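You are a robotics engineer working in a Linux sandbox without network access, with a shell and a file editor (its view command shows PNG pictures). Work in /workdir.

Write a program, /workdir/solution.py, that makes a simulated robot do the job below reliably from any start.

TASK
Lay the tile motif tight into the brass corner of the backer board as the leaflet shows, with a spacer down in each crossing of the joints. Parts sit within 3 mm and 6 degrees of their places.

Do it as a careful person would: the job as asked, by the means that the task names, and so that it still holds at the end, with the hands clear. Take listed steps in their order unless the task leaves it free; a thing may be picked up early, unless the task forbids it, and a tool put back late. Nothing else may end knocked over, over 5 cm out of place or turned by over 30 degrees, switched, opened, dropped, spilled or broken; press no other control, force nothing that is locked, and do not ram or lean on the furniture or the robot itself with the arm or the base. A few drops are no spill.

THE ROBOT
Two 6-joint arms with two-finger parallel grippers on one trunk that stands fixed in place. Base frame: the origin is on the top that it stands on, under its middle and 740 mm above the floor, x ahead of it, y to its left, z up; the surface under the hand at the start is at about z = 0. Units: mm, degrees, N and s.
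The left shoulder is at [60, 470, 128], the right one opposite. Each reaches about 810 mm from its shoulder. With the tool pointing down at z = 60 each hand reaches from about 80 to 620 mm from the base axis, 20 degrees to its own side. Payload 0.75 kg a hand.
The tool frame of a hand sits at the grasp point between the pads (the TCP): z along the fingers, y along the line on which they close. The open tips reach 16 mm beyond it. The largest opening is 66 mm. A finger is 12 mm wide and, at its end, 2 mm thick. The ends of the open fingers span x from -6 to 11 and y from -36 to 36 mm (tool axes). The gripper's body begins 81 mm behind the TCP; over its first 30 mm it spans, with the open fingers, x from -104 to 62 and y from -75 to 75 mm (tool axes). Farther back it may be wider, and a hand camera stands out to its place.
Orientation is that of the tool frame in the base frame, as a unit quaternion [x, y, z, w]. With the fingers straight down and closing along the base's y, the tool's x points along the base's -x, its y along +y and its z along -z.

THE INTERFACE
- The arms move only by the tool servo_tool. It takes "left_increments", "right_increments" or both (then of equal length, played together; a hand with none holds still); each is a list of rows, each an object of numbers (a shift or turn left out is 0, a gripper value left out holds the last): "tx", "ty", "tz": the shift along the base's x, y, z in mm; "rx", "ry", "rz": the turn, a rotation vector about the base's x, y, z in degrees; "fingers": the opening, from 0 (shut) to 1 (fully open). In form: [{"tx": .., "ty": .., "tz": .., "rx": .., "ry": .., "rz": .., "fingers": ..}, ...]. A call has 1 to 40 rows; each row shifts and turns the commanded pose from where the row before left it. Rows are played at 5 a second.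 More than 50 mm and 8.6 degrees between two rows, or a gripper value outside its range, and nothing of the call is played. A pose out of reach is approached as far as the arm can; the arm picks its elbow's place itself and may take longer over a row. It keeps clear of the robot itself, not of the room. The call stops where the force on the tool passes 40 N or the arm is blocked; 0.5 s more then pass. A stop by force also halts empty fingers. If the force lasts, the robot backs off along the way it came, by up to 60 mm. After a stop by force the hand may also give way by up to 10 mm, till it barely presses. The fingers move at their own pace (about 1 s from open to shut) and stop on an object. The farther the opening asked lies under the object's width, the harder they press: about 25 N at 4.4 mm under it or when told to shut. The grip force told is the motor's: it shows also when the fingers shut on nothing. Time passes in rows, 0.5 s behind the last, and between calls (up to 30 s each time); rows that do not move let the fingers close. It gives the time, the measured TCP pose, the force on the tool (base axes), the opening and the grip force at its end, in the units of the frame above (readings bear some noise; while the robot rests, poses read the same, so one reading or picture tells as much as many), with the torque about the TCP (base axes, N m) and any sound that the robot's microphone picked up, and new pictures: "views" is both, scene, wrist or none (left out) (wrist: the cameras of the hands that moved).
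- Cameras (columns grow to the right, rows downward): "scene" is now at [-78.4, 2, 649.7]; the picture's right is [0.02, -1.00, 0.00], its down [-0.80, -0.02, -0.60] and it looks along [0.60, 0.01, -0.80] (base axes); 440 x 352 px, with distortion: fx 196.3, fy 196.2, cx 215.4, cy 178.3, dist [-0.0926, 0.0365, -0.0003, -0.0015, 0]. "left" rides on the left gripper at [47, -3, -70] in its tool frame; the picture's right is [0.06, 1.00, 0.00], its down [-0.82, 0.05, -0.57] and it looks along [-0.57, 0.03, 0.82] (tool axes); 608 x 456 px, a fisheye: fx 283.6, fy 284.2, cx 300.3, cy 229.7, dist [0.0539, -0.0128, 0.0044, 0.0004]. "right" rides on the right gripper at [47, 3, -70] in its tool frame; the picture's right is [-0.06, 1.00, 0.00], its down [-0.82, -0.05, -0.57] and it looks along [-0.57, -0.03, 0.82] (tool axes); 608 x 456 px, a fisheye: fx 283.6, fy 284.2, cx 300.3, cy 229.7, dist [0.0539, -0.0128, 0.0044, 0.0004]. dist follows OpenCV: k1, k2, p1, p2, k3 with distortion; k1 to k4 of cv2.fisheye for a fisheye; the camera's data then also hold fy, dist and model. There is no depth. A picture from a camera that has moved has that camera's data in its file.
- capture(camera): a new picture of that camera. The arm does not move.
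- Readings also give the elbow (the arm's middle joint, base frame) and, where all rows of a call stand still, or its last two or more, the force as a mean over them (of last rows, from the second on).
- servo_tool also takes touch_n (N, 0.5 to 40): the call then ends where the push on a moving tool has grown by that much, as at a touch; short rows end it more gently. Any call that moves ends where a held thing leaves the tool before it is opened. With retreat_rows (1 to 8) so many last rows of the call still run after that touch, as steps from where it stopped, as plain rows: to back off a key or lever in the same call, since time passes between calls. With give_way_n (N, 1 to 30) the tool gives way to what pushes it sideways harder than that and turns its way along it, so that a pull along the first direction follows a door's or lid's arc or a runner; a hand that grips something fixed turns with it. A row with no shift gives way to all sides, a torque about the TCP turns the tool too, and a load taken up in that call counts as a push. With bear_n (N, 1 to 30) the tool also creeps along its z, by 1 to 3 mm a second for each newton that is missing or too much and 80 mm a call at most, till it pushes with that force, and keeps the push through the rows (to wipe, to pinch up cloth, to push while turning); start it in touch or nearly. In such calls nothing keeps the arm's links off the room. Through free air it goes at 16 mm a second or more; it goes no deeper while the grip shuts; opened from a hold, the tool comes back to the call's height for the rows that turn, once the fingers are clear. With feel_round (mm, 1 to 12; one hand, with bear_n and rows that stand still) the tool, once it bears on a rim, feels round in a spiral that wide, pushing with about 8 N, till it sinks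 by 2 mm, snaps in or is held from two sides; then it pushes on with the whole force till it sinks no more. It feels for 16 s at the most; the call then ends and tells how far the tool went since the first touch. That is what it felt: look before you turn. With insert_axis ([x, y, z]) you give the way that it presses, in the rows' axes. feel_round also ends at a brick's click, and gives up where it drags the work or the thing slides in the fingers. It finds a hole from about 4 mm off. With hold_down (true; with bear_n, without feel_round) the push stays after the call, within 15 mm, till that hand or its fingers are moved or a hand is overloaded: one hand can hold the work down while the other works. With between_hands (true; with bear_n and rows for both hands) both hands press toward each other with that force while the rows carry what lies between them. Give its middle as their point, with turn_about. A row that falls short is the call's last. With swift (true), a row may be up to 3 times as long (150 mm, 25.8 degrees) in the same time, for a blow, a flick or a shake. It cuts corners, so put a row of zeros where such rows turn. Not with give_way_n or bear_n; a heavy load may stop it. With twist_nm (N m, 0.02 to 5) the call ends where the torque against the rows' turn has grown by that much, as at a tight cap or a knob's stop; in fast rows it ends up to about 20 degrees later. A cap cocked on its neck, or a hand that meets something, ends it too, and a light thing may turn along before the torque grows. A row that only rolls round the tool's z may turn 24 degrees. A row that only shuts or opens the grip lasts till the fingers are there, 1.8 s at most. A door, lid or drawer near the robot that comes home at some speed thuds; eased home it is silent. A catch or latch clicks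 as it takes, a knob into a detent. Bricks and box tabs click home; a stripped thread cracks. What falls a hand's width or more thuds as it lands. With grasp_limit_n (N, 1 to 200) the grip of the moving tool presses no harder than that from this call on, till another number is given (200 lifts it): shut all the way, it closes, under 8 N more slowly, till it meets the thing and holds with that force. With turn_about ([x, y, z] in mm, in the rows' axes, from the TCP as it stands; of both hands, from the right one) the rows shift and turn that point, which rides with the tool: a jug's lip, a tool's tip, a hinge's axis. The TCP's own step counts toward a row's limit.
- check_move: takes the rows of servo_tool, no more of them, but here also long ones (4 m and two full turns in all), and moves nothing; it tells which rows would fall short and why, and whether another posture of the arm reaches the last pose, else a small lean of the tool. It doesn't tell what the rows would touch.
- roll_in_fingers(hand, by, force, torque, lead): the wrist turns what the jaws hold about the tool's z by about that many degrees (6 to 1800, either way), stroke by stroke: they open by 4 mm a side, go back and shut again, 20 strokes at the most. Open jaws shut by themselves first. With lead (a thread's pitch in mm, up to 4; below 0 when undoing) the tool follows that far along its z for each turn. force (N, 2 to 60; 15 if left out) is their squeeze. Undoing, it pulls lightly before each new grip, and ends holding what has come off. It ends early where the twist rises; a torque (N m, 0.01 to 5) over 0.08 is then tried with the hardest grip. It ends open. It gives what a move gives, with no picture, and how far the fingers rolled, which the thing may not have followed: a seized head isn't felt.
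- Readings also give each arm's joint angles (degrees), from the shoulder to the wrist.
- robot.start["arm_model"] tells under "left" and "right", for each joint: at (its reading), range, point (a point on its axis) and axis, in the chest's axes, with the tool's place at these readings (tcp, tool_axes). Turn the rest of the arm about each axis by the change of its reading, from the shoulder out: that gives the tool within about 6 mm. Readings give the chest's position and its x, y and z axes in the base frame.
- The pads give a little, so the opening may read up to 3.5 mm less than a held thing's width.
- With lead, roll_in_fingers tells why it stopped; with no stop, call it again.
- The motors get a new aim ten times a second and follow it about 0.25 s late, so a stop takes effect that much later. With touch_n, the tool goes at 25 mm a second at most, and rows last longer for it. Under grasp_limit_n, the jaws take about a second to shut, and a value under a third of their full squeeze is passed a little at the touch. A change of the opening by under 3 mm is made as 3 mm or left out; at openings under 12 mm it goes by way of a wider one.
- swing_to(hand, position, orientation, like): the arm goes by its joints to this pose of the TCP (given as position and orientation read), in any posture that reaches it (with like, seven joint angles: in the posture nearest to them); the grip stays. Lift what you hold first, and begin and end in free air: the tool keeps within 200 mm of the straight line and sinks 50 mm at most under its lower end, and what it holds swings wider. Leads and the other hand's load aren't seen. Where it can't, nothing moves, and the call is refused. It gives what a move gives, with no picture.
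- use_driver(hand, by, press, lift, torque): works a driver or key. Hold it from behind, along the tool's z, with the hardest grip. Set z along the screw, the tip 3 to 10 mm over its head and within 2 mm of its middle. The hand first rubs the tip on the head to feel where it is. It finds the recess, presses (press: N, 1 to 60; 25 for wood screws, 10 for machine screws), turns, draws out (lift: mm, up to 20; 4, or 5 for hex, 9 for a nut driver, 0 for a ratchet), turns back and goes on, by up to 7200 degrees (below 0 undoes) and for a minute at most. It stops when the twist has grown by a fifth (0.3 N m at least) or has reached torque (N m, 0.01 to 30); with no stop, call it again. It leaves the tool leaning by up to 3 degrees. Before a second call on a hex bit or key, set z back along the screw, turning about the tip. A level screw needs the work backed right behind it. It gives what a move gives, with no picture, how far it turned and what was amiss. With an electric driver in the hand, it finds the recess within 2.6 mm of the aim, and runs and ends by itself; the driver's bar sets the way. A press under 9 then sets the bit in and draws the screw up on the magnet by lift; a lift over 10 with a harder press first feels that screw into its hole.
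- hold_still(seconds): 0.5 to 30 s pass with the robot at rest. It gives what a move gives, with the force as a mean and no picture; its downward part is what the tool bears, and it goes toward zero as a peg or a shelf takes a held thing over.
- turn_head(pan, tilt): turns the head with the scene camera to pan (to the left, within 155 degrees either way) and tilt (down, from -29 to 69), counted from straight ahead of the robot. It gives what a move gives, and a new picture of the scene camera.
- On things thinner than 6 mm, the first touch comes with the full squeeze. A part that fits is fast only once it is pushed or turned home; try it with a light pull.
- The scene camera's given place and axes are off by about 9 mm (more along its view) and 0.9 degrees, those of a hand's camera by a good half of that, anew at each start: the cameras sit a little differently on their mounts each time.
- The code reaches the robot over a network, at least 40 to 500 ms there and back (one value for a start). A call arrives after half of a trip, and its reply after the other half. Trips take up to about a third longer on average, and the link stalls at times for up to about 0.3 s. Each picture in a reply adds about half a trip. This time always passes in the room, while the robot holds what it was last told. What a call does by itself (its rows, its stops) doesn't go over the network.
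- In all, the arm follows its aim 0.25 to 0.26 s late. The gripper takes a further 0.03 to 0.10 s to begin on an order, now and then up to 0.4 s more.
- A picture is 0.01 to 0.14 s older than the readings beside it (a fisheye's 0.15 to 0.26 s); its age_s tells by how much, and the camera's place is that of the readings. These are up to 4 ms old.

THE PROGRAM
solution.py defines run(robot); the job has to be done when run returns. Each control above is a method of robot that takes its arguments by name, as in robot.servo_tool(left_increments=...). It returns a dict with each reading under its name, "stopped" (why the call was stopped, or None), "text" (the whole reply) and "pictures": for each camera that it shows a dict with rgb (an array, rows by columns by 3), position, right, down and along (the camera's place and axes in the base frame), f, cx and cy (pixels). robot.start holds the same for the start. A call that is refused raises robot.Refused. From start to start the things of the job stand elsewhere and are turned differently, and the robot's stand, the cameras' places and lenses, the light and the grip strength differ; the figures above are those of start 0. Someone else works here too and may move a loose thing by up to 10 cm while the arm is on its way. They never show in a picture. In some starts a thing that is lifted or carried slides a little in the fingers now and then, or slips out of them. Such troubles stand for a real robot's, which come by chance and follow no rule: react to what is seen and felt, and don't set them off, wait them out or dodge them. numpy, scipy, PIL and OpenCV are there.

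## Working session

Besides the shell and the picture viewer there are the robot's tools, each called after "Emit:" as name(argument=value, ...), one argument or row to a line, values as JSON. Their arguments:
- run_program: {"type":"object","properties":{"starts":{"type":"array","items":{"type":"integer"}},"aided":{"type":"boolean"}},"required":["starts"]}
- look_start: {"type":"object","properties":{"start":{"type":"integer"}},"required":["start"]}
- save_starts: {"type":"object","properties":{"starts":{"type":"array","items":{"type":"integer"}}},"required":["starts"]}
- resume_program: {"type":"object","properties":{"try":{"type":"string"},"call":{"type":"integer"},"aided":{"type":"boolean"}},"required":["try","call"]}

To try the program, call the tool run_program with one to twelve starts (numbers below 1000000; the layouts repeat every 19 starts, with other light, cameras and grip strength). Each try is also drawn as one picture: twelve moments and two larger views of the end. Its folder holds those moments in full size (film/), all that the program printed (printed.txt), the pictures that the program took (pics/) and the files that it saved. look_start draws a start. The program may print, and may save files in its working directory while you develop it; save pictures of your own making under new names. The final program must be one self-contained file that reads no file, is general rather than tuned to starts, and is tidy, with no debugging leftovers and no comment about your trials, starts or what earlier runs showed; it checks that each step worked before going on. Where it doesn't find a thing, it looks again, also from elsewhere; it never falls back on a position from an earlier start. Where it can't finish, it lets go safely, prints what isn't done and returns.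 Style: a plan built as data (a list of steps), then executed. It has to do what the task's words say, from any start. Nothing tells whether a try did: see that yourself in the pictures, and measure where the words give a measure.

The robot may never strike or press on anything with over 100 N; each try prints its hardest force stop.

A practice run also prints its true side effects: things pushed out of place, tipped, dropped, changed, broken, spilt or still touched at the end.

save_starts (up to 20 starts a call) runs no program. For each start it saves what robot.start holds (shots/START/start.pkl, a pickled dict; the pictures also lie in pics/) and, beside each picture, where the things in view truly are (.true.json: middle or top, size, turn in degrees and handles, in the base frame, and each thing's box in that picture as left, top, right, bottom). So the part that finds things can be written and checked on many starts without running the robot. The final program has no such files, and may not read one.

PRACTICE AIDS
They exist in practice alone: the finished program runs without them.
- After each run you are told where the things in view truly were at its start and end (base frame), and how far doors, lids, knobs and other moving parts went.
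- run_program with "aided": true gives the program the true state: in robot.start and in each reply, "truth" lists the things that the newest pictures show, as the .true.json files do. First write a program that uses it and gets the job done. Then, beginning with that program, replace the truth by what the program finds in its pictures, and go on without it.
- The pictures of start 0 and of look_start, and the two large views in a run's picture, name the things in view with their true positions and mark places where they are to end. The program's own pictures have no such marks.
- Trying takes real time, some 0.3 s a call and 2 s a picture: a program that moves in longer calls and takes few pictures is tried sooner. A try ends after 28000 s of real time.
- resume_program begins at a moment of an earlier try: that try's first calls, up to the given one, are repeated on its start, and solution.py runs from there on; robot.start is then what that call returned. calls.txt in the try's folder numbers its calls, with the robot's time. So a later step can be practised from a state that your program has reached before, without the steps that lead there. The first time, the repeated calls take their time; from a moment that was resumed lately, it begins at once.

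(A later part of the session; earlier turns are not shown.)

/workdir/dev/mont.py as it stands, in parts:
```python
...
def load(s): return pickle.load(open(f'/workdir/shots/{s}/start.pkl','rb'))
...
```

View /workdir/view/m0.png

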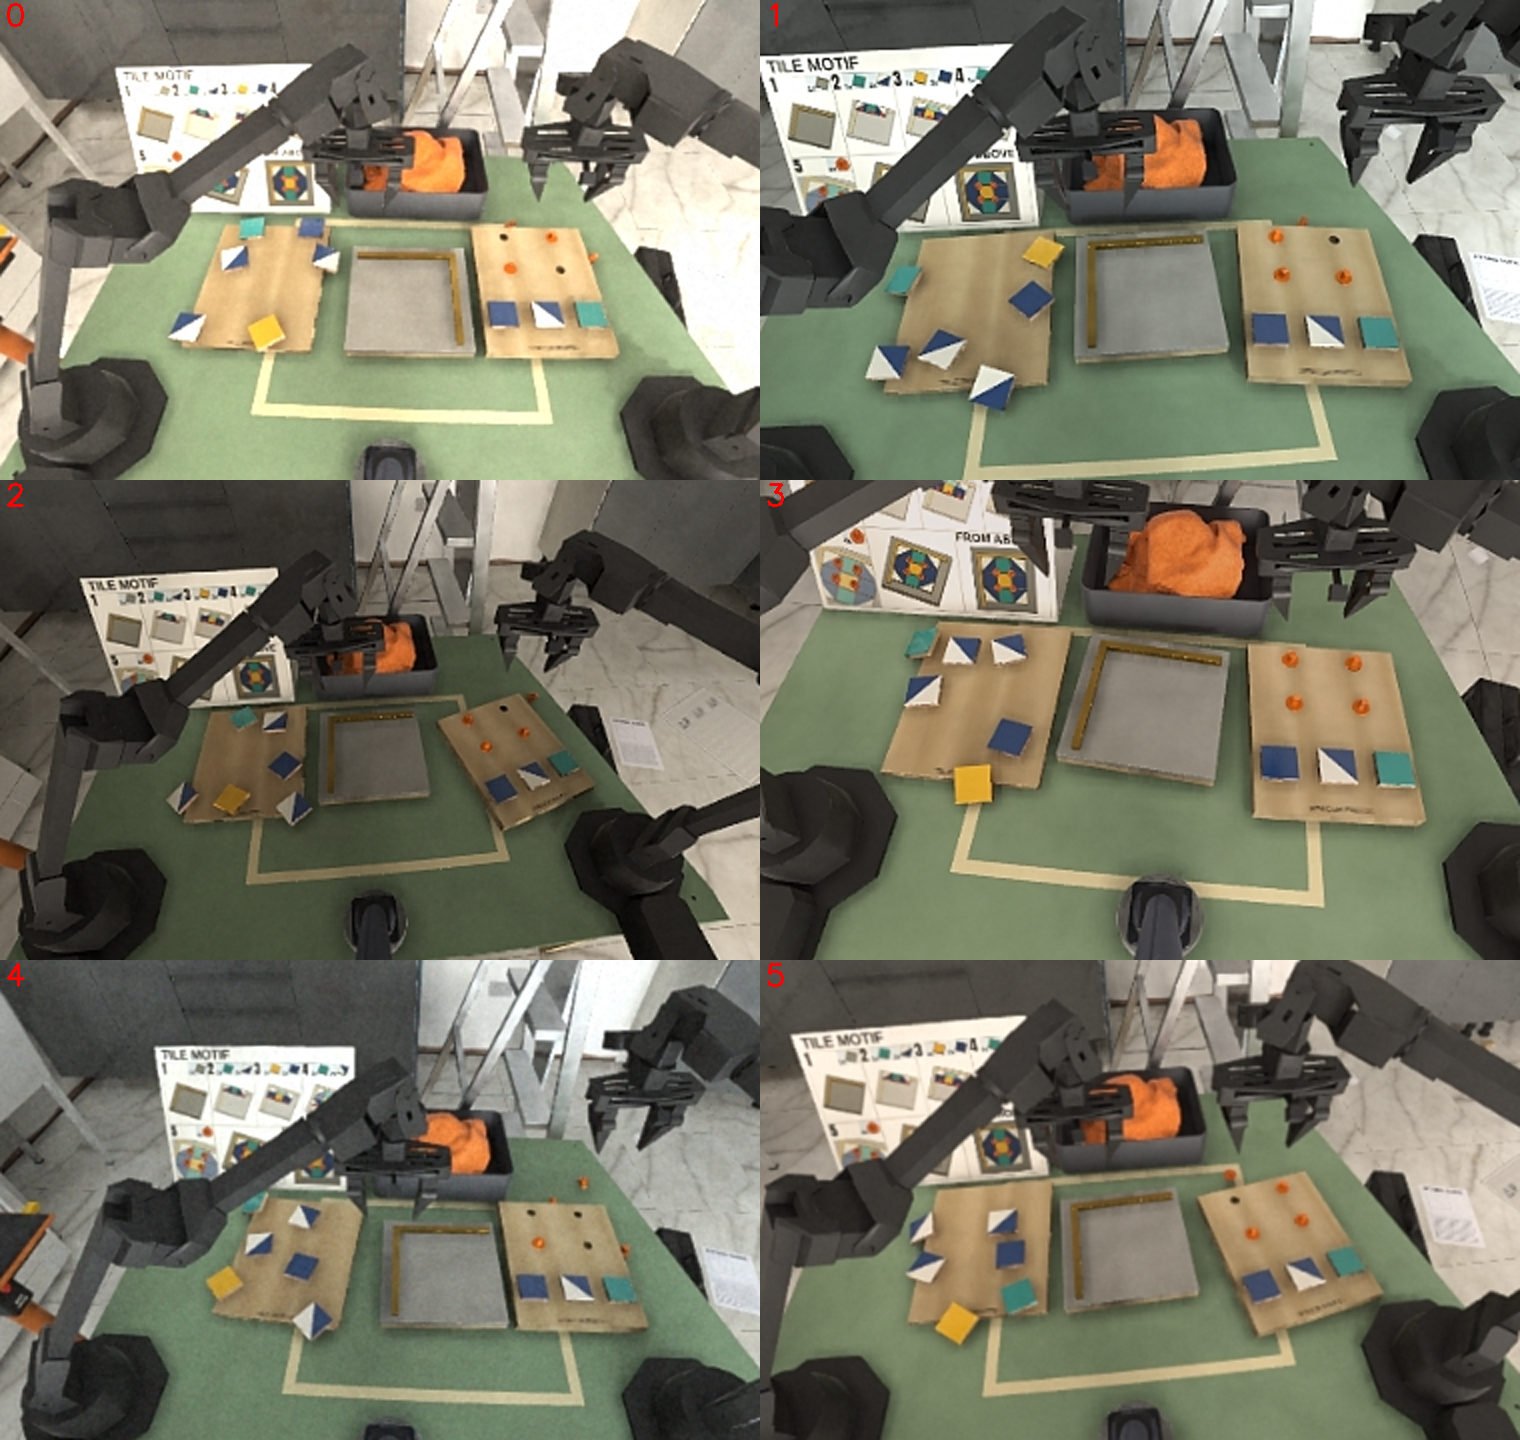

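View /workdir/view/m1.png

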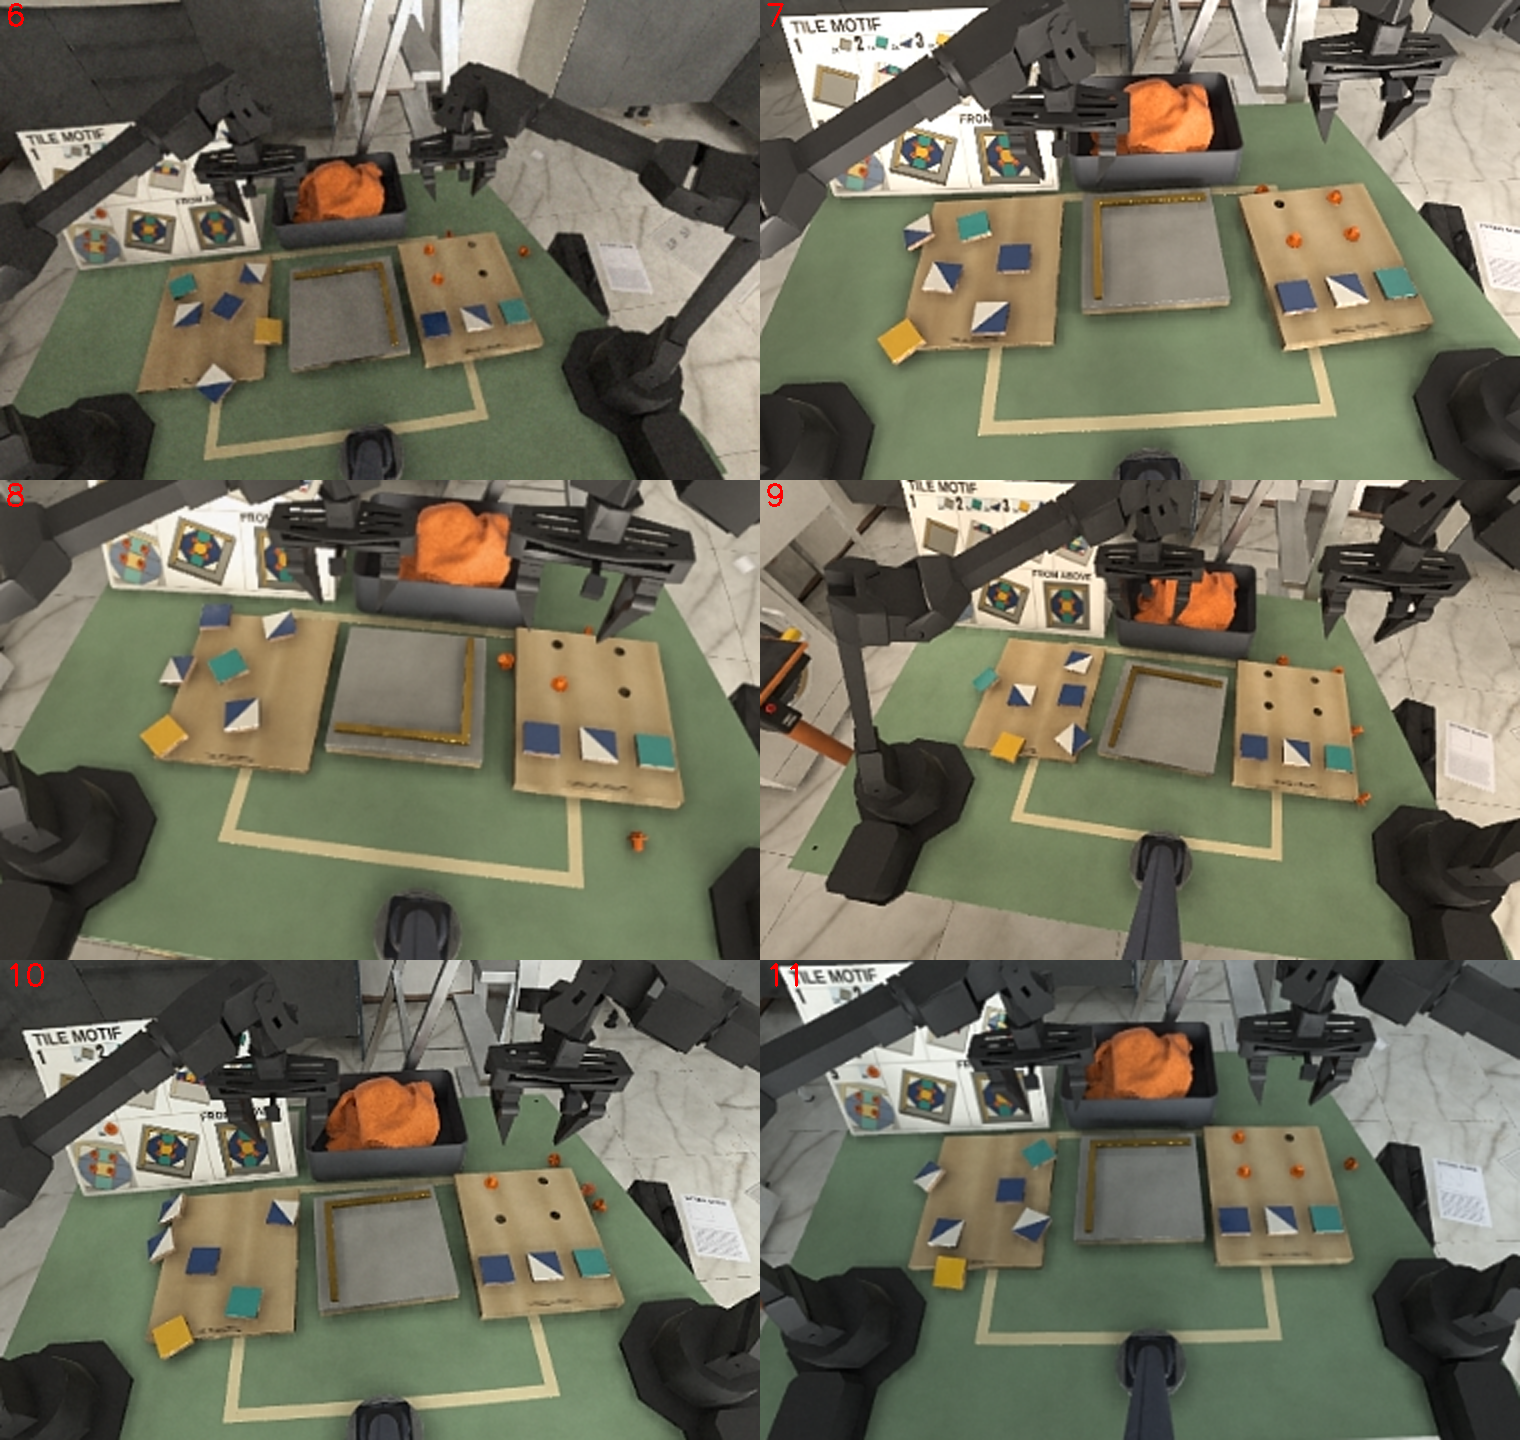

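View /workdir/view/m2.png

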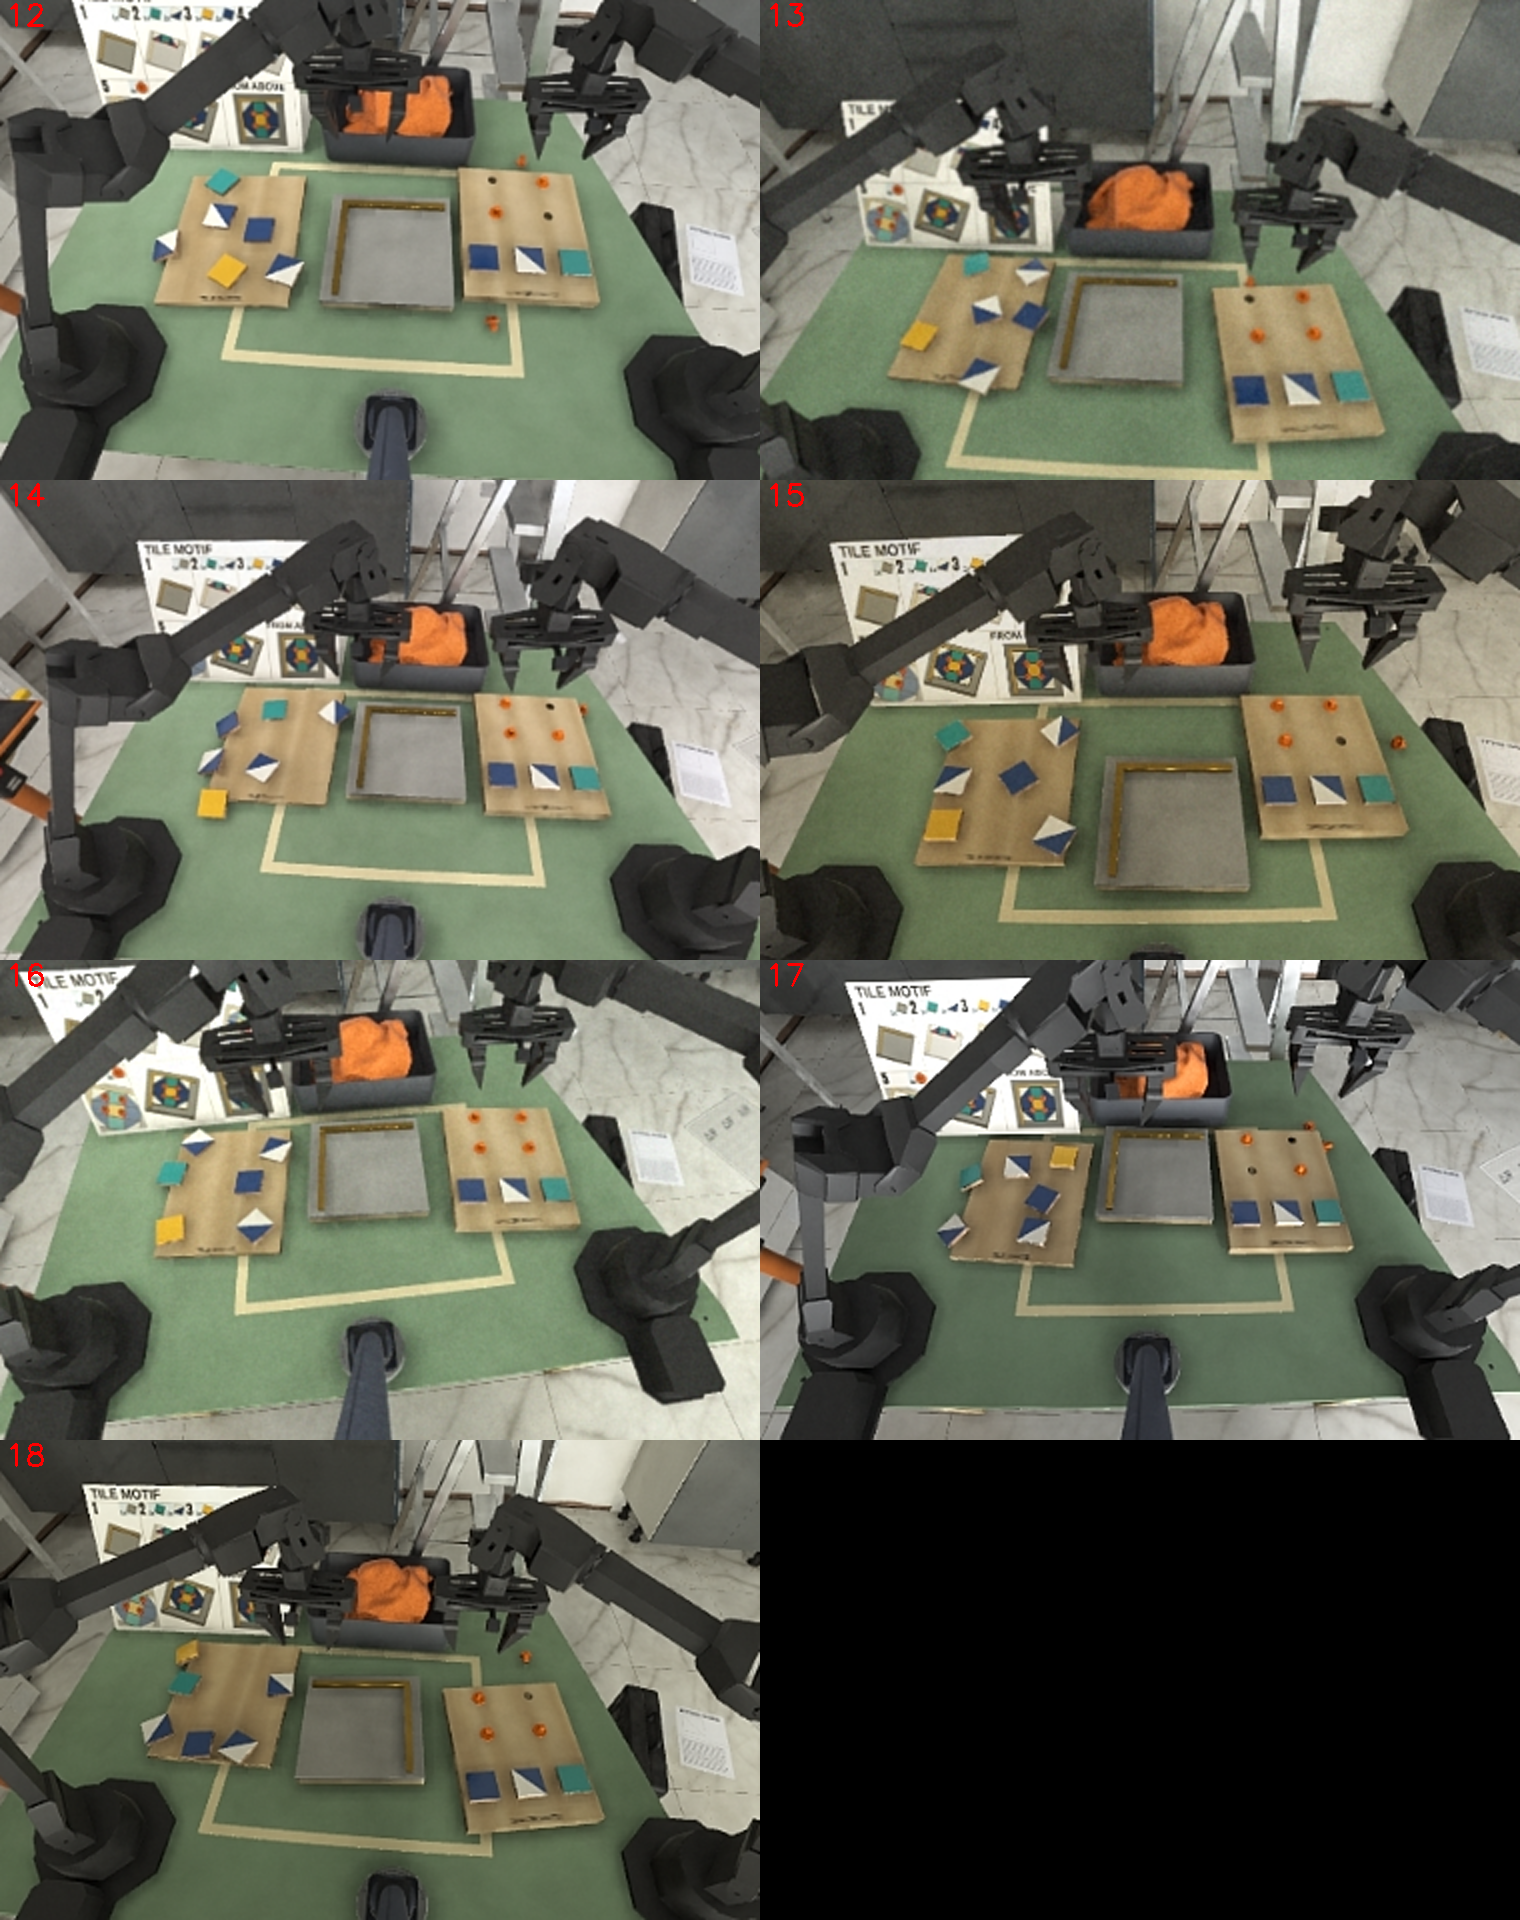

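```bash
cd /workdir; python3 - <<'E'
import json
for s in range(19):
    T={}
    for c in ['scene','left','right']:
        for t in json.load(open(f'/workdir/shots/{s}/pics/000_{c}.true.json'))['things']:
            T[(t['name'],tuple(t['centre']))]=t
    o=[]
    for k in sorted(T):
        t=T[k]
        if 'board' in t['name'] or t['tilt'] or t['foot_top_z'][0] not in (12,24,17): o.append(f"{t['name'][:6]}{[int(x) for x in t['centre']]}y{int(t['yaw'])}"+(f"T{t['tilt']}" if t['tilt'] else ''))
    print(s,len(T),' '.join(o).replace(', ',','))
E
python3 -c "
import numpy,scipy,cv2,PIL;print(numpy.__version__,scipy.__version__,cv2.__version__,PIL.__version__)"; python3 -c "import matplotlib"; python3 -c "import mujoco"; python3 -c "import torch"; which gcc
```

```text
0 16 backer[302,-24,18]y-179 corner[386,141,16]y89T29 spacer[335,-270,12]y-89 tile p[332,258,6]y-90 tile s[408,-398,13]y-128T44 tile s[489,-240,13]y-134T54
1 16 backer[354,-21,18]y-89 corner[204,198,16]y-107T20 plain [395,371,14]y-109T17 spacer[326,-283,12]y-96 tile p[348,243,6]y-88 tile s[482,-305,13]y19T44
2 16 backer[340,-15,18]y-90 corner[262,371,14]y-43T15 spacer[309,-321,12]y-72 tile p[350,245,6]y-90 tile s[472,-424,13]y-50T44
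3 16 backer[306,43,18]y-95 plain [153,268,15]y-170T21 plain [389,420,14]y177T20 spacer[289,-223,12]y-88 tile p[300,295,6]y-90
4 16 backer[318,-81,18]y-89 plain [470,315,15]y85T23 spacer[350,-325,12]y-90 tile p[344,202,6]y-94 tile s[381,-453,12]y56 tile s[503,-332,13]y125T44 tile s[571,-422,10]y91T116
5 16 backer[322,-6,18]y-87 corner[396,370,14]y106T18 plain [201,274,15]y-36T16 spacer[292,-289,12]y-79 tile p[350,245,6]y-90 tile s[464,-227,12]y-15T180
6 16 backer[278,23,18]y-179 corner[157,265,16]y-131T19 plain [249,175,15]y-89T25 spacer[283,-224,12]y-88 tile p[300,295,6]y-90 tile s[369,-392,10]y-171T116 tile s[440,-231,13]y130T44
7 16 backer[369,-18,18]y-89 corner[421,372,14]y-158T16 spacer[331,-301,12]y-85 tile p[350,245,6]y-90 tile s[479,-220,13]y67T44
8 16 backer[347,47,18]y91 corner[343,419,14]y-4T19 spacer[350,-225,12]y-90 tile p[333,294,6]y-88 tile s[153,-276,10]y-142T116 tile s[428,-94,13]y62T44 tile s[503,-231,13]y122T44
2.3.5 1.16.1 4.12.0 12.3.0Traceback (most recent call last):
  File "<stdin>", line 10, in <module>
KeyError: 'tilt'
Traceback (most recent call last):
  File "<string>", line 1, in <module>
    import matplotlib
ModuleNotFoundError: No module named 'matplotlib'
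Traceback (most recent call last):
  File "<string>", line 1, in <module>
    import torch
ModuleNotFoundError: No module named 'torch'
which: no gcc in (/usr/local/sbin:/usr/local/bin:/usr/sbin:/usr/bin:/sbin:/bin)
```

```bash
cd /workdir; python3 - <<'E'
import json
for s in range(8,19):
    T={}
    for c in ['scene','left','right']:
        for t in json.load(open(f'/workdir/shots/{s}/pics/000_{c}.true.json'))['things']:
            if 'tilt' not in t: print('   odd',t); continue
            T[(t['name'],tuple(t['centre']))]=t
    o=[]
    for k in sorted(T):
        t=T[k]
        if 'board' in t['name'] or t['tilt'] or t['foot_top_z'][0] not in (12,24,17): o.append(f"{t['name'][:6]}{[int(x) for x in t['centre']]}y{int(t['yaw'])}"+(f"T{t['tilt']}" if t['tilt'] else ''))
    print(s,len(T),' '.join(o).replace(', ',','))
E

```

```text
8 16 backer[347,47,18]y91 corner[343,419,14]y-4T19 spacer[350,-225,12]y-90 tile p[333,294,6]y-88 tile s[153,-276,10]y-142T116 tile s[428,-94,13]y62T44 tile s[503,-231,13]y122T44
   odd {'name': 'orange t-shirt', 'centre': [574.0, 9.0, 50.0], 'corners': [[654.0, 104.0, 9.0], [528.0, 127.0, 14.0], [486.0, -77.0, 72.0], [669.0, -94.0, 19.0]], 'top_z': 145.0, 'own_corners': [[673.0, -34.0, 6.0], [640.0, -16.0, 5.0], [670.0, 49.0, 35.0], [670.0, 34.0, 8.0]], 'lies_open': 0.13, 'neck': [515.0, 30.0, 82.0], 'box': [207, 94, 259, 125]}
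   odd {'name': 'orange t-shirt', 'centre': [574.0, 9.0, 50.0], 'corners': [[654.0, 104.0, 9.0], [528.0, 127.0, 14.0], [486.0, -77.0, 72.0], [669.0, -94.0, 19.0]], 'top_z': 145.0, 'own_corners': [[673.0, -34.0, 6.0], [640.0, -16.0, 5.0], [670.0, 49.0, 35.0], [670.0, 34.0, 8.0]], 'lies_open': 0.13, 'neck': [515.0, 30.0, 82.0], 'box': [173, 243, 348, 369]}
   odd {'name': 'orange t-shirt', 'centre': [574.0, 9.0, 50.0], 'corners': [[654.0, 104.0, 9.0], [528.0, 127.0, 14.0], [486.0, -77.0, 72.0], [669.0, -94.0, 19.0]], 'top_z': 145.0, 'own_corners': [[673.0, -34.0, 6.0], [640.0, -16.0, 5.0], [670.0, 49.0, 35.0], [670.0, 34.0, 8.0]], 'lies_open': 0.13, 'neck': [515.0, 30.0, 82.0], 'box': [361, 240, 491, 337]}
9 15 backer[286,28,18]y-94 plain [314,418,15]y-36T17 spacer[300,-225,12]y-90 tile s[164,-353,13]y105T53 tile s[307,-356,13]y38T44 tile s[453,-336,12]y-75 tile s[467,-212,10]y89T116
10 16 backer[302,-13,18]y-86 corner[329,369,15]y112T18 corner[406,366,16]y95T25 spacer[300,-275,12]y-90 tile p[299,246,6]y-89 tile s[356,-424,10]y-14T117 tile s[398,-414,10]y97T116 tile s[476,-372,10]y-134T117
11 16 backer[314,18,18]y-89 corner[342,415,16]y53T18 plain [150,332,14]y-96T19 spacer[300,-225,12]y-90 tile p[300,295,6]y-90 tile s[358,-392,10]y-176T116
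   odd {'name': 'orange t-shirt', 'centre': [624.0, 9.0, 50.0], 'corners': [[704.0, 104.0, 9.0], [578.0, 127.0, 14.0], [536.0, -77.0, 72.0], [719.0, -94.0, 19.0]], 'top_z': 145.0, 'own_corners': [[723.0, -34.0, 6.0], [690.0, -16.0, 5.0], [720.0, 49.0, 35.0], [720.0, 34.0, 8.0]], 'lies_open': 0.13, 'neck': [565.0, 30.0, 82.0], 'box': [191, 88, 246, 119]}
   odd {'name': 'orange t-shirt', 'centre': [624.0, 9.0, 50.0], 'corners': [[704.0, 104.0, 9.0], [578.0, 127.0, 14.0], [536.0, -77.0, 72.0], [719.0, -94.0, 19.0]], 'top_z': 145.0, 'own_corners': [[723.0, -34.0, 6.0], [690.0, -16.0, 5.0], [720.0, 49.0, 35.0], [720.0, 34.0, 8.0]], 'lies_open': 0.13, 'neck': [565.0, 30.0, 82.0], 'box': [177, 260, 348, 365]}
   odd {'name': 'orange t-shirt', 'centre': [624.0, 9.0, 50.0], 'corners': [[704.0, 104.0, 9.0], [578.0, 127.0, 14.0], [536.0, -77.0, 72.0], [719.0, -94.0, 19.0]], 'top_z': 145.0, 'own_corners': [[723.0, -34.0, 6.0], [690.0, -16.0, 5.0], [720.0, 49.0, 35.0], [720.0, 34.0, 8.0]], 'lies_open': 0.13, 'neck': [565.0, 30.0, 82.0], 'box': [379, 270, 529, 377]}
12 15 backer[298,19,18]y-89 corner[280,422,15]y-167T20 spacer[350,-225,12]y-90 tile s[169,-158,10]y-42T116 tile s[531,-245,13]y-140T44
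13 16 backer[340,85,18]y-90 spacer[289,-205,12]y-86 tile p[354,353,6]y-92 tile s[445,-156,13]y-51T44
14 16 backer[340,-15,18]y-90 corner[286,370,14]y-88T20 plain [199,338,13]y91T20 plain [377,365,16]y-58T19 spacer[350,-275,12]y-90 tile p[350,245,6]y-90 tile s[470,-405,12]y-39
15 16 backer[240,-23,18]y-91 spacer[350,-275,12]y-90 tile p[307,254,6]y-89 tile s[386,-438,10]y168T116
16 16 backer[348,-20,18]y-93 spacer[323,-296,12]y-95 tile p[334,252,6]y-94
17 16 backer[372,-21,18]y-93 corner[244,365,15]y-136T16 plain [369,355,15]y-73T18 spacer[335,-266,12]y-90 tile p[322,235,6]y-94 tile s[442,-396,13]y-157T44 tile s[499,-369,10]y-109T116
18 16 backer[303,76,18]y-176 plain [455,471,14]y-65T16 spacer[273,-207,12]y-82 tile p[350,345,6]y-90 tile s[504,-254,10]y-80T116
```

```bash
cd /workdir; cat > dev/lib0.py <<'E'
import numpy as np, cv2, pickle, json
from scipy.spatial.transform import Rotation as Rot
def down(yaw=0, pitch=0):
    R0=np.diag([-1.,1,-1])
    return Rot.from_euler('z',yaw,degrees=True).as_matrix()@Rot.from_euler('y',-pitch,degrees=True).as_matrix()@R0
class Arm:
    def __init__(s,robot,side):
        s.r=robot;s.side=side;s.last=robot.start
        s.p=np.array(robot.start[side+'_position'],float); s.R=Rot.from_quat(robot.start[side+'_orientation']).as_matrix()
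    def meas(s):
        return np.array(s.last[s.side+'_position'],float),Rot.from_quat(s.last[s.side+'_orientation']).as_matrix()
    def go(s,p,R=None,f=None,step=35,astep=8,rest=1,views=None,**kw):
        p=np.array(p,float); R=s.R if R is None else R
        d=p-s.p; w=Rot.from_matrix(R@s.R.T).as_rotvec(degrees=True)
        n=max(1,int(np.ceil(max(np.linalg.norm(d)/step,np.linalg.norm(w)/astep))))
        rows=[dict(tx=d[0]/n,ty=d[1]/n,tz=d[2]/n,rx=w[0]/n,ry=w[1]/n,rz=w[2]/n) for i in range(n)]+[dict(tx=0) for i in range(rest)]
        if f is not None: rows[0]['fingers']=f
        if views: kw['views']=views
        s.last=s.r.servo_tool(**{s.side+'_increments':rows},**kw)
        s.p=p;s.R=R
        mp,mR=s.meas()
        print(s.side,'t%.1f'%s.last['time_s'],'cmd',p.round(1),'err',(mp-p).round(1),Rot.from_matrix(mR@R.T).as_rotvec(degrees=True).round(1),'F',s.last[s.side+'_wrist_force'],'op',s.last[s.side+'_opening'],s.last['stopped'])
        return s.last
E
cat dev/lib0.py > solution.py; cat >> solution.py <<'E'
def run(robot):
    L=Arm(robot,'left');Rr=Arm(robot,'right')
    print(robot.start.get('truth'))
    r=L.go([440,330,180],down(0,40),views='wrist'); print(r['text'])
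    L.go([520,400,200],down(0,45),views='wrist')
    L.go([520,260,200],down(0,45),views='wrist')
    L.go([480,420,100],down(0,30),views='wrist')
    L.go([480,320,100],down(0,30),views='wrist')
    L.go([480,220,100],down(0,30),views='wrist')
    L.go([300,260,160],down(0,-20),views='wrist')
    r=L.go([200,330,250],down(0,0),views='both'); print(r['text'])
    Rr.go([367,-219,75],down(0,0),views='wrist')
    Rr.go([408,-398,60],down(-60,0),views='wrist')
    Rr.go([489,-240,70],down(0,0),views='wrist')
    Rr.go([489,-240,100],down(90,0),views='wrist')
    Rr.go([330,-300,200],down(0,0),views='both')
E
```

```text
(no output)
```

Emit:
run_program(
  starts=[0],
  aided=true,
)

```text
start 0: the program ran to its end; ended at 28 s after 13 calls; force stops 0; side effects: none; picture: runs/003_start0/film.png
truly, at the start (base frame, mm): backer board middle [302.0, -24.0, 18.0], turned -179.0 degrees; corner tile middle [386.0, 141.0, 16.0], turned 89.0 degrees; plain tile middle [458.0, 307.0, 17.0], turned -79.0 degrees; corner tile middle [377.0, 323.0, 17.0], turned -71.0 degrees; plain tile middle [463.0, 181.0, 17.0], turned 0.0 degrees; plain tile middle [221.0, 225.0, 17.0], turned 34.0 degrees; plain tile middle [264.0, -191.0, 29.0], turned -89.0 degrees; corner tile middle [224.0, 369.0, 17.0], turned 86.0 degrees; plain tile middle [266.0, -351.0, 29.0], turned -89.0 degrees; corner tile middle [265.0, -271.0, 29.0], turned 1.0 degrees; tile spacer middle [367.0, -219.0, 29.0], turned -89.0 degrees; tile spacer middle [408.0, -398.0, 13.0], turned -128.0 degrees; tile spacer middle [489.0, -240.0, 13.0], turned -134.0 degrees; tile spacer middle [448.0, -318.0, 29.0], turned -89.0 degrees; spacer parts board middle [335.0, -270.0, 12.0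], turned -89.0 degrees; tile parts board middle [332.0, 258.0, 6.0], turned -90.0 degrees
truly, at the end (base frame, mm): backer board middle [302.0, -24.0, 18.0], turned -179.0 degrees; corner tile middle [386.0, 141.0, 16.0], turned 89.0 degrees; plain tile middle [458.0, 307.0, 17.0], turned -79.0 degrees; corner tile middle [377.0, 323.0, 17.0], turned -71.0 degrees; plain tile middle [463.0, 181.0, 17.0], turned 0.0 degrees; plain tile middle [221.0, 225.0, 17.0], turned 34.0 degrees; plain tile middle [264.0, -191.0, 29.0], turned -89.0 degrees; corner tile middle [224.0, 369.0, 17.0], turned 86.0 degrees; plain tile middle [266.0, -351.0, 29.0], turned -89.0 degrees; corner tile middle [265.0, -271.0, 29.0], turned 1.0 degrees; tile spacer middle [367.0, -219.0, 29.0], turned -89.0 degrees; tile spacer middle [408.0, -398.0, 13.0], turned -128.0 degrees; tile spacer middle [489.0, -240.0, 13.0], turned -134.0 degrees; tile spacer middle [448.0, -318.0, 29.0], turned -89.0 degrees; spacer parts board middle [335.0, -270.0, 12.0], turned -89.0 degrees; tile parts board middle [332.0, 258.0, 6.0], turned -90.0 degrees
ion: [339.6, -244.0, 252.4]
right_orientation: [-0.001, 1.0, -0.003, -0.004]
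right_wrist_force: [-0.1, -0.8, 0.3]
right_moment: [-0.01, 0.1, 0.0]
right_opening: 66.1
right_grip_force: 0.0
right_joint angles: [38.9, 0.6, 0.0, 84.7, 0.1, 95.3, 38.8]
right_elbow: [109.1, -430.9, 426.9]
left joints allow a turn about the tool's z of: [220.0, -130.0]
chest position: [-0.1, -0.0, 127.9]
chest axes: [[1.0, 0.0, 0.0], [0.0, 1.0, 0.0], [0.0, 0.0, 1.0]]
head pan, tilt: [1.4, 53.2]
left t4.2 cmd [520. 400. 200.] err [-5.3  1.8  4.6] [-0.5  0.6 -0.6] F [-6.5, 0.4, -1.1] op 66.1 None
left t5.8 cmd [520. 260. 200.] err [-2.2  4.9  3.9] [-0.4  0.3 -0.6] F [-5.6, 4.3, -1.5] op 66.1 None
left t7.9 cmd [480. 420. 100.] err [-1.   0.6 -0.5] [-1.   0.9 -0.6] F [6.0, -1.7, -0.5] op 66.1 None
left t9.3 cmd [480. 320. 100.] err [-2.5  4.3  5.8] [-1.1  0.2 -0.4] F [-5.8, 3.3, 0.4] op 66.1 None
left t10.7 cmd [480. 220. 100.] err [-3.   6.6  6.4] [-0.9  0.2 -0.3] F [-4.7, 4.8, -1.0] op 66.1 None
left t12.9 cmd [300. 260. 160.] err [3.  1.7 2.7] [0.1 0.4 0.3] F [6.8, -4.0, 0.1] op 66.1 None
left t14.8 cmd [200. 330. 250.] err [ 3.5 -0.4  9.5] [-0.8  0.   0. ] F [4.5, -3.9, 3.5] op 66.1 None
time_s: 14.8
left_position: [203.5, 329.6, 259.5]
left_orientation: [0.0, 1.0, -0.007, 0.0]
left_wrist_force: [4.5, -3.9, 3.5]
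left_moment: [-0.17, -0.12, -0.02]
left_opening: 66.1
left_grip_force: 0.0
left_joint angles: [43.8, -30.0, 0.0, 112.0, 0.6, 97.4, 43.9]
left_elbow: [-11.0, 538.2, 418.0]
right_position: [339.6, -243.7, 252.5]
right_orientation: [-0.001, 1.0, -0.003, -0.004]
right_wrist_force: [0.2, 0.6, -0.1]
right_moment: [0.0, 0.04, 0.01]
right_opening: 66.1
right_grip_force: 0.1
right_joint angles: [38.9, 0.6, 0.0, 84.7, 0.1, 95.3, 38.8]
right_elbow: [109.1, -430.9, 426.9]
left joints allow a turn about the tool's z of: [220.0, -130.0]
chest position: [-0.1, -0.0, 127.9]
chest axes: [[1.0, 0.0, 0.0], [0.0, 1.0, 0.0], [0.0, 0.0, 1.0]]
head pan, tilt: [1.4, 53.2]
right t16.9 cmd [ 367. -219.   75.] err [-1.7 -2.4  3.5] [ 0.5 -0.5  0.1] F [-0.2, 1.4, 2.9] op 66.1 None
right t19.3 cmd [ 408. -398.   60.] err [-3.6  0.  -3.8] [-0.6  1.   0.3] F [6.0, 1.6, -1.3] op 66.1 None
right t21.7 cmd [ 489. -240.   70.] err [-2.2 -2.9 -1.1] [ 0.3 -0.3 -0.3] F [-6.6, -3.9, 0.0] op 66.1 None
right t24.9 cmd [ 489. -240.  100.] err [-3.8 -1.6 -8.1] [-0.1  2.2 -0.3] F [-4.9, -2.6, -1.3] op 66.1 None
right t28.1 cmd [ 330. -300.  200.] err [ 2.9  1.4 -4. ] [-0.2  0.6  0.1] F [5.7, 2.4, 0.3] op 66.1 None
```

```bash
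cd /workdir; ls runs/003_start0 runs/003_start0/*/; head -c 1500 runs/003_start0/calls.txt
```

```text
runs/003_start0:
calls.txt
film
film.png
pics
printed.txt
solution.py

runs/003_start0/film/:
00_0s.png
01_6s.png
02_6s.png
03_13s.png
04_13s.png
05_15s.png
06_15s.png
07_22s.png
08_22s.png
09_28s.png
10_28s.png
11_28s.png

runs/003_start0/pics/:
000_left.json
000_left.png
000_right.json
000_right.png
000_scene.json
000_scene.png
001_left.json
001_left.png
002_left.json
002_left.png
003_left.json
003_left.png
005_left.json
005_left.png
006_left.json
006_left.png
007_left.json
007_left.png
008_left.json
008_left.png
010_left.json
010_left.png
010_scene.json
010_scene.png
011_right.json
011_right.png
012_right.json
012_right.png
013_right.json
013_right.png
015_right.json
015_right.png
016_right.json
016_right.png
016_scene.json
016_scene.png
1 2.6 s servo_tool
2 4.2 s servo_tool
3 5.8 s servo_tool
4 7.9 s servo_tool
5 9.3 s servo_tool
6 10.7 s servo_tool
7 12.9 s servo_tool
8 14.8 s servo_tool
9 16.9 s servo_tool
10 19.3 s servo_tool
11 21.7 s servo_tool
12 24.9 s servo_tool
13 28.1 s servo_tool
```

View /workdir/runs/003_start0/film.png

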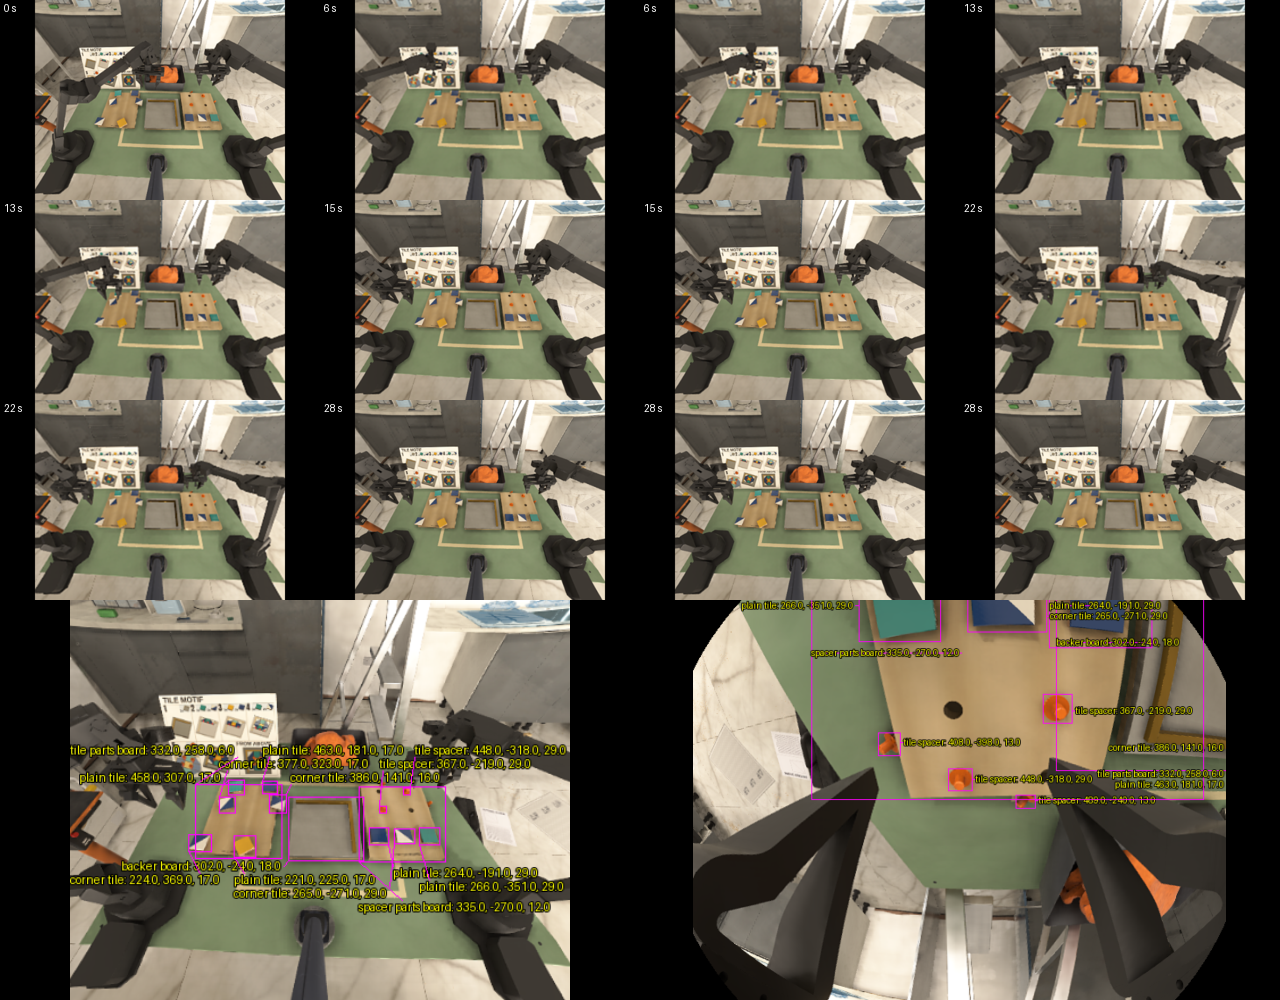

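```bash
cd /workdir; cat > dev/mon.py <<'E'
import cv2,sys,numpy as np
# usage: mon.py out cols scale rot files...
out,cols,sc,rot=sys.argv[1],int(sys.argv[2]),float(sys.argv[3]),int(sys.argv[4])
ims=[]
for f in sys.argv[5:]:
    im=cv2.imread(f)
    if rot: im=im[::-1,::-1].copy()
    im=cv2.resize(im,(int(608*sc),int(456*sc)),interpolation=cv2.INTER_CUBIC if sc>1 else cv2.INTER_AREA)
    cv2.putText(im,f.split('/')[-1][:-4],(3,14),0,.5,(0,0,255),1); ims.append(im)
while len(ims)%cols: ims.append(ims[0]*0)
cv2.imwrite('/workdir/view/'+out+'.png',np.vstack([np.hstack(ims[i:i+cols]) for i in range(0,len(ims),cols)]))
E
P=runs/003_start0/pics; python3 dev/mon.py a 2 1.3 1 $P/00{1,2,3,5,6,7}_left.png; python3 dev/mon.py b 2 1.3 1 $P/008_left.png $P/01{1,2,3,5,6}_right.png
```

```text
(no output)
```

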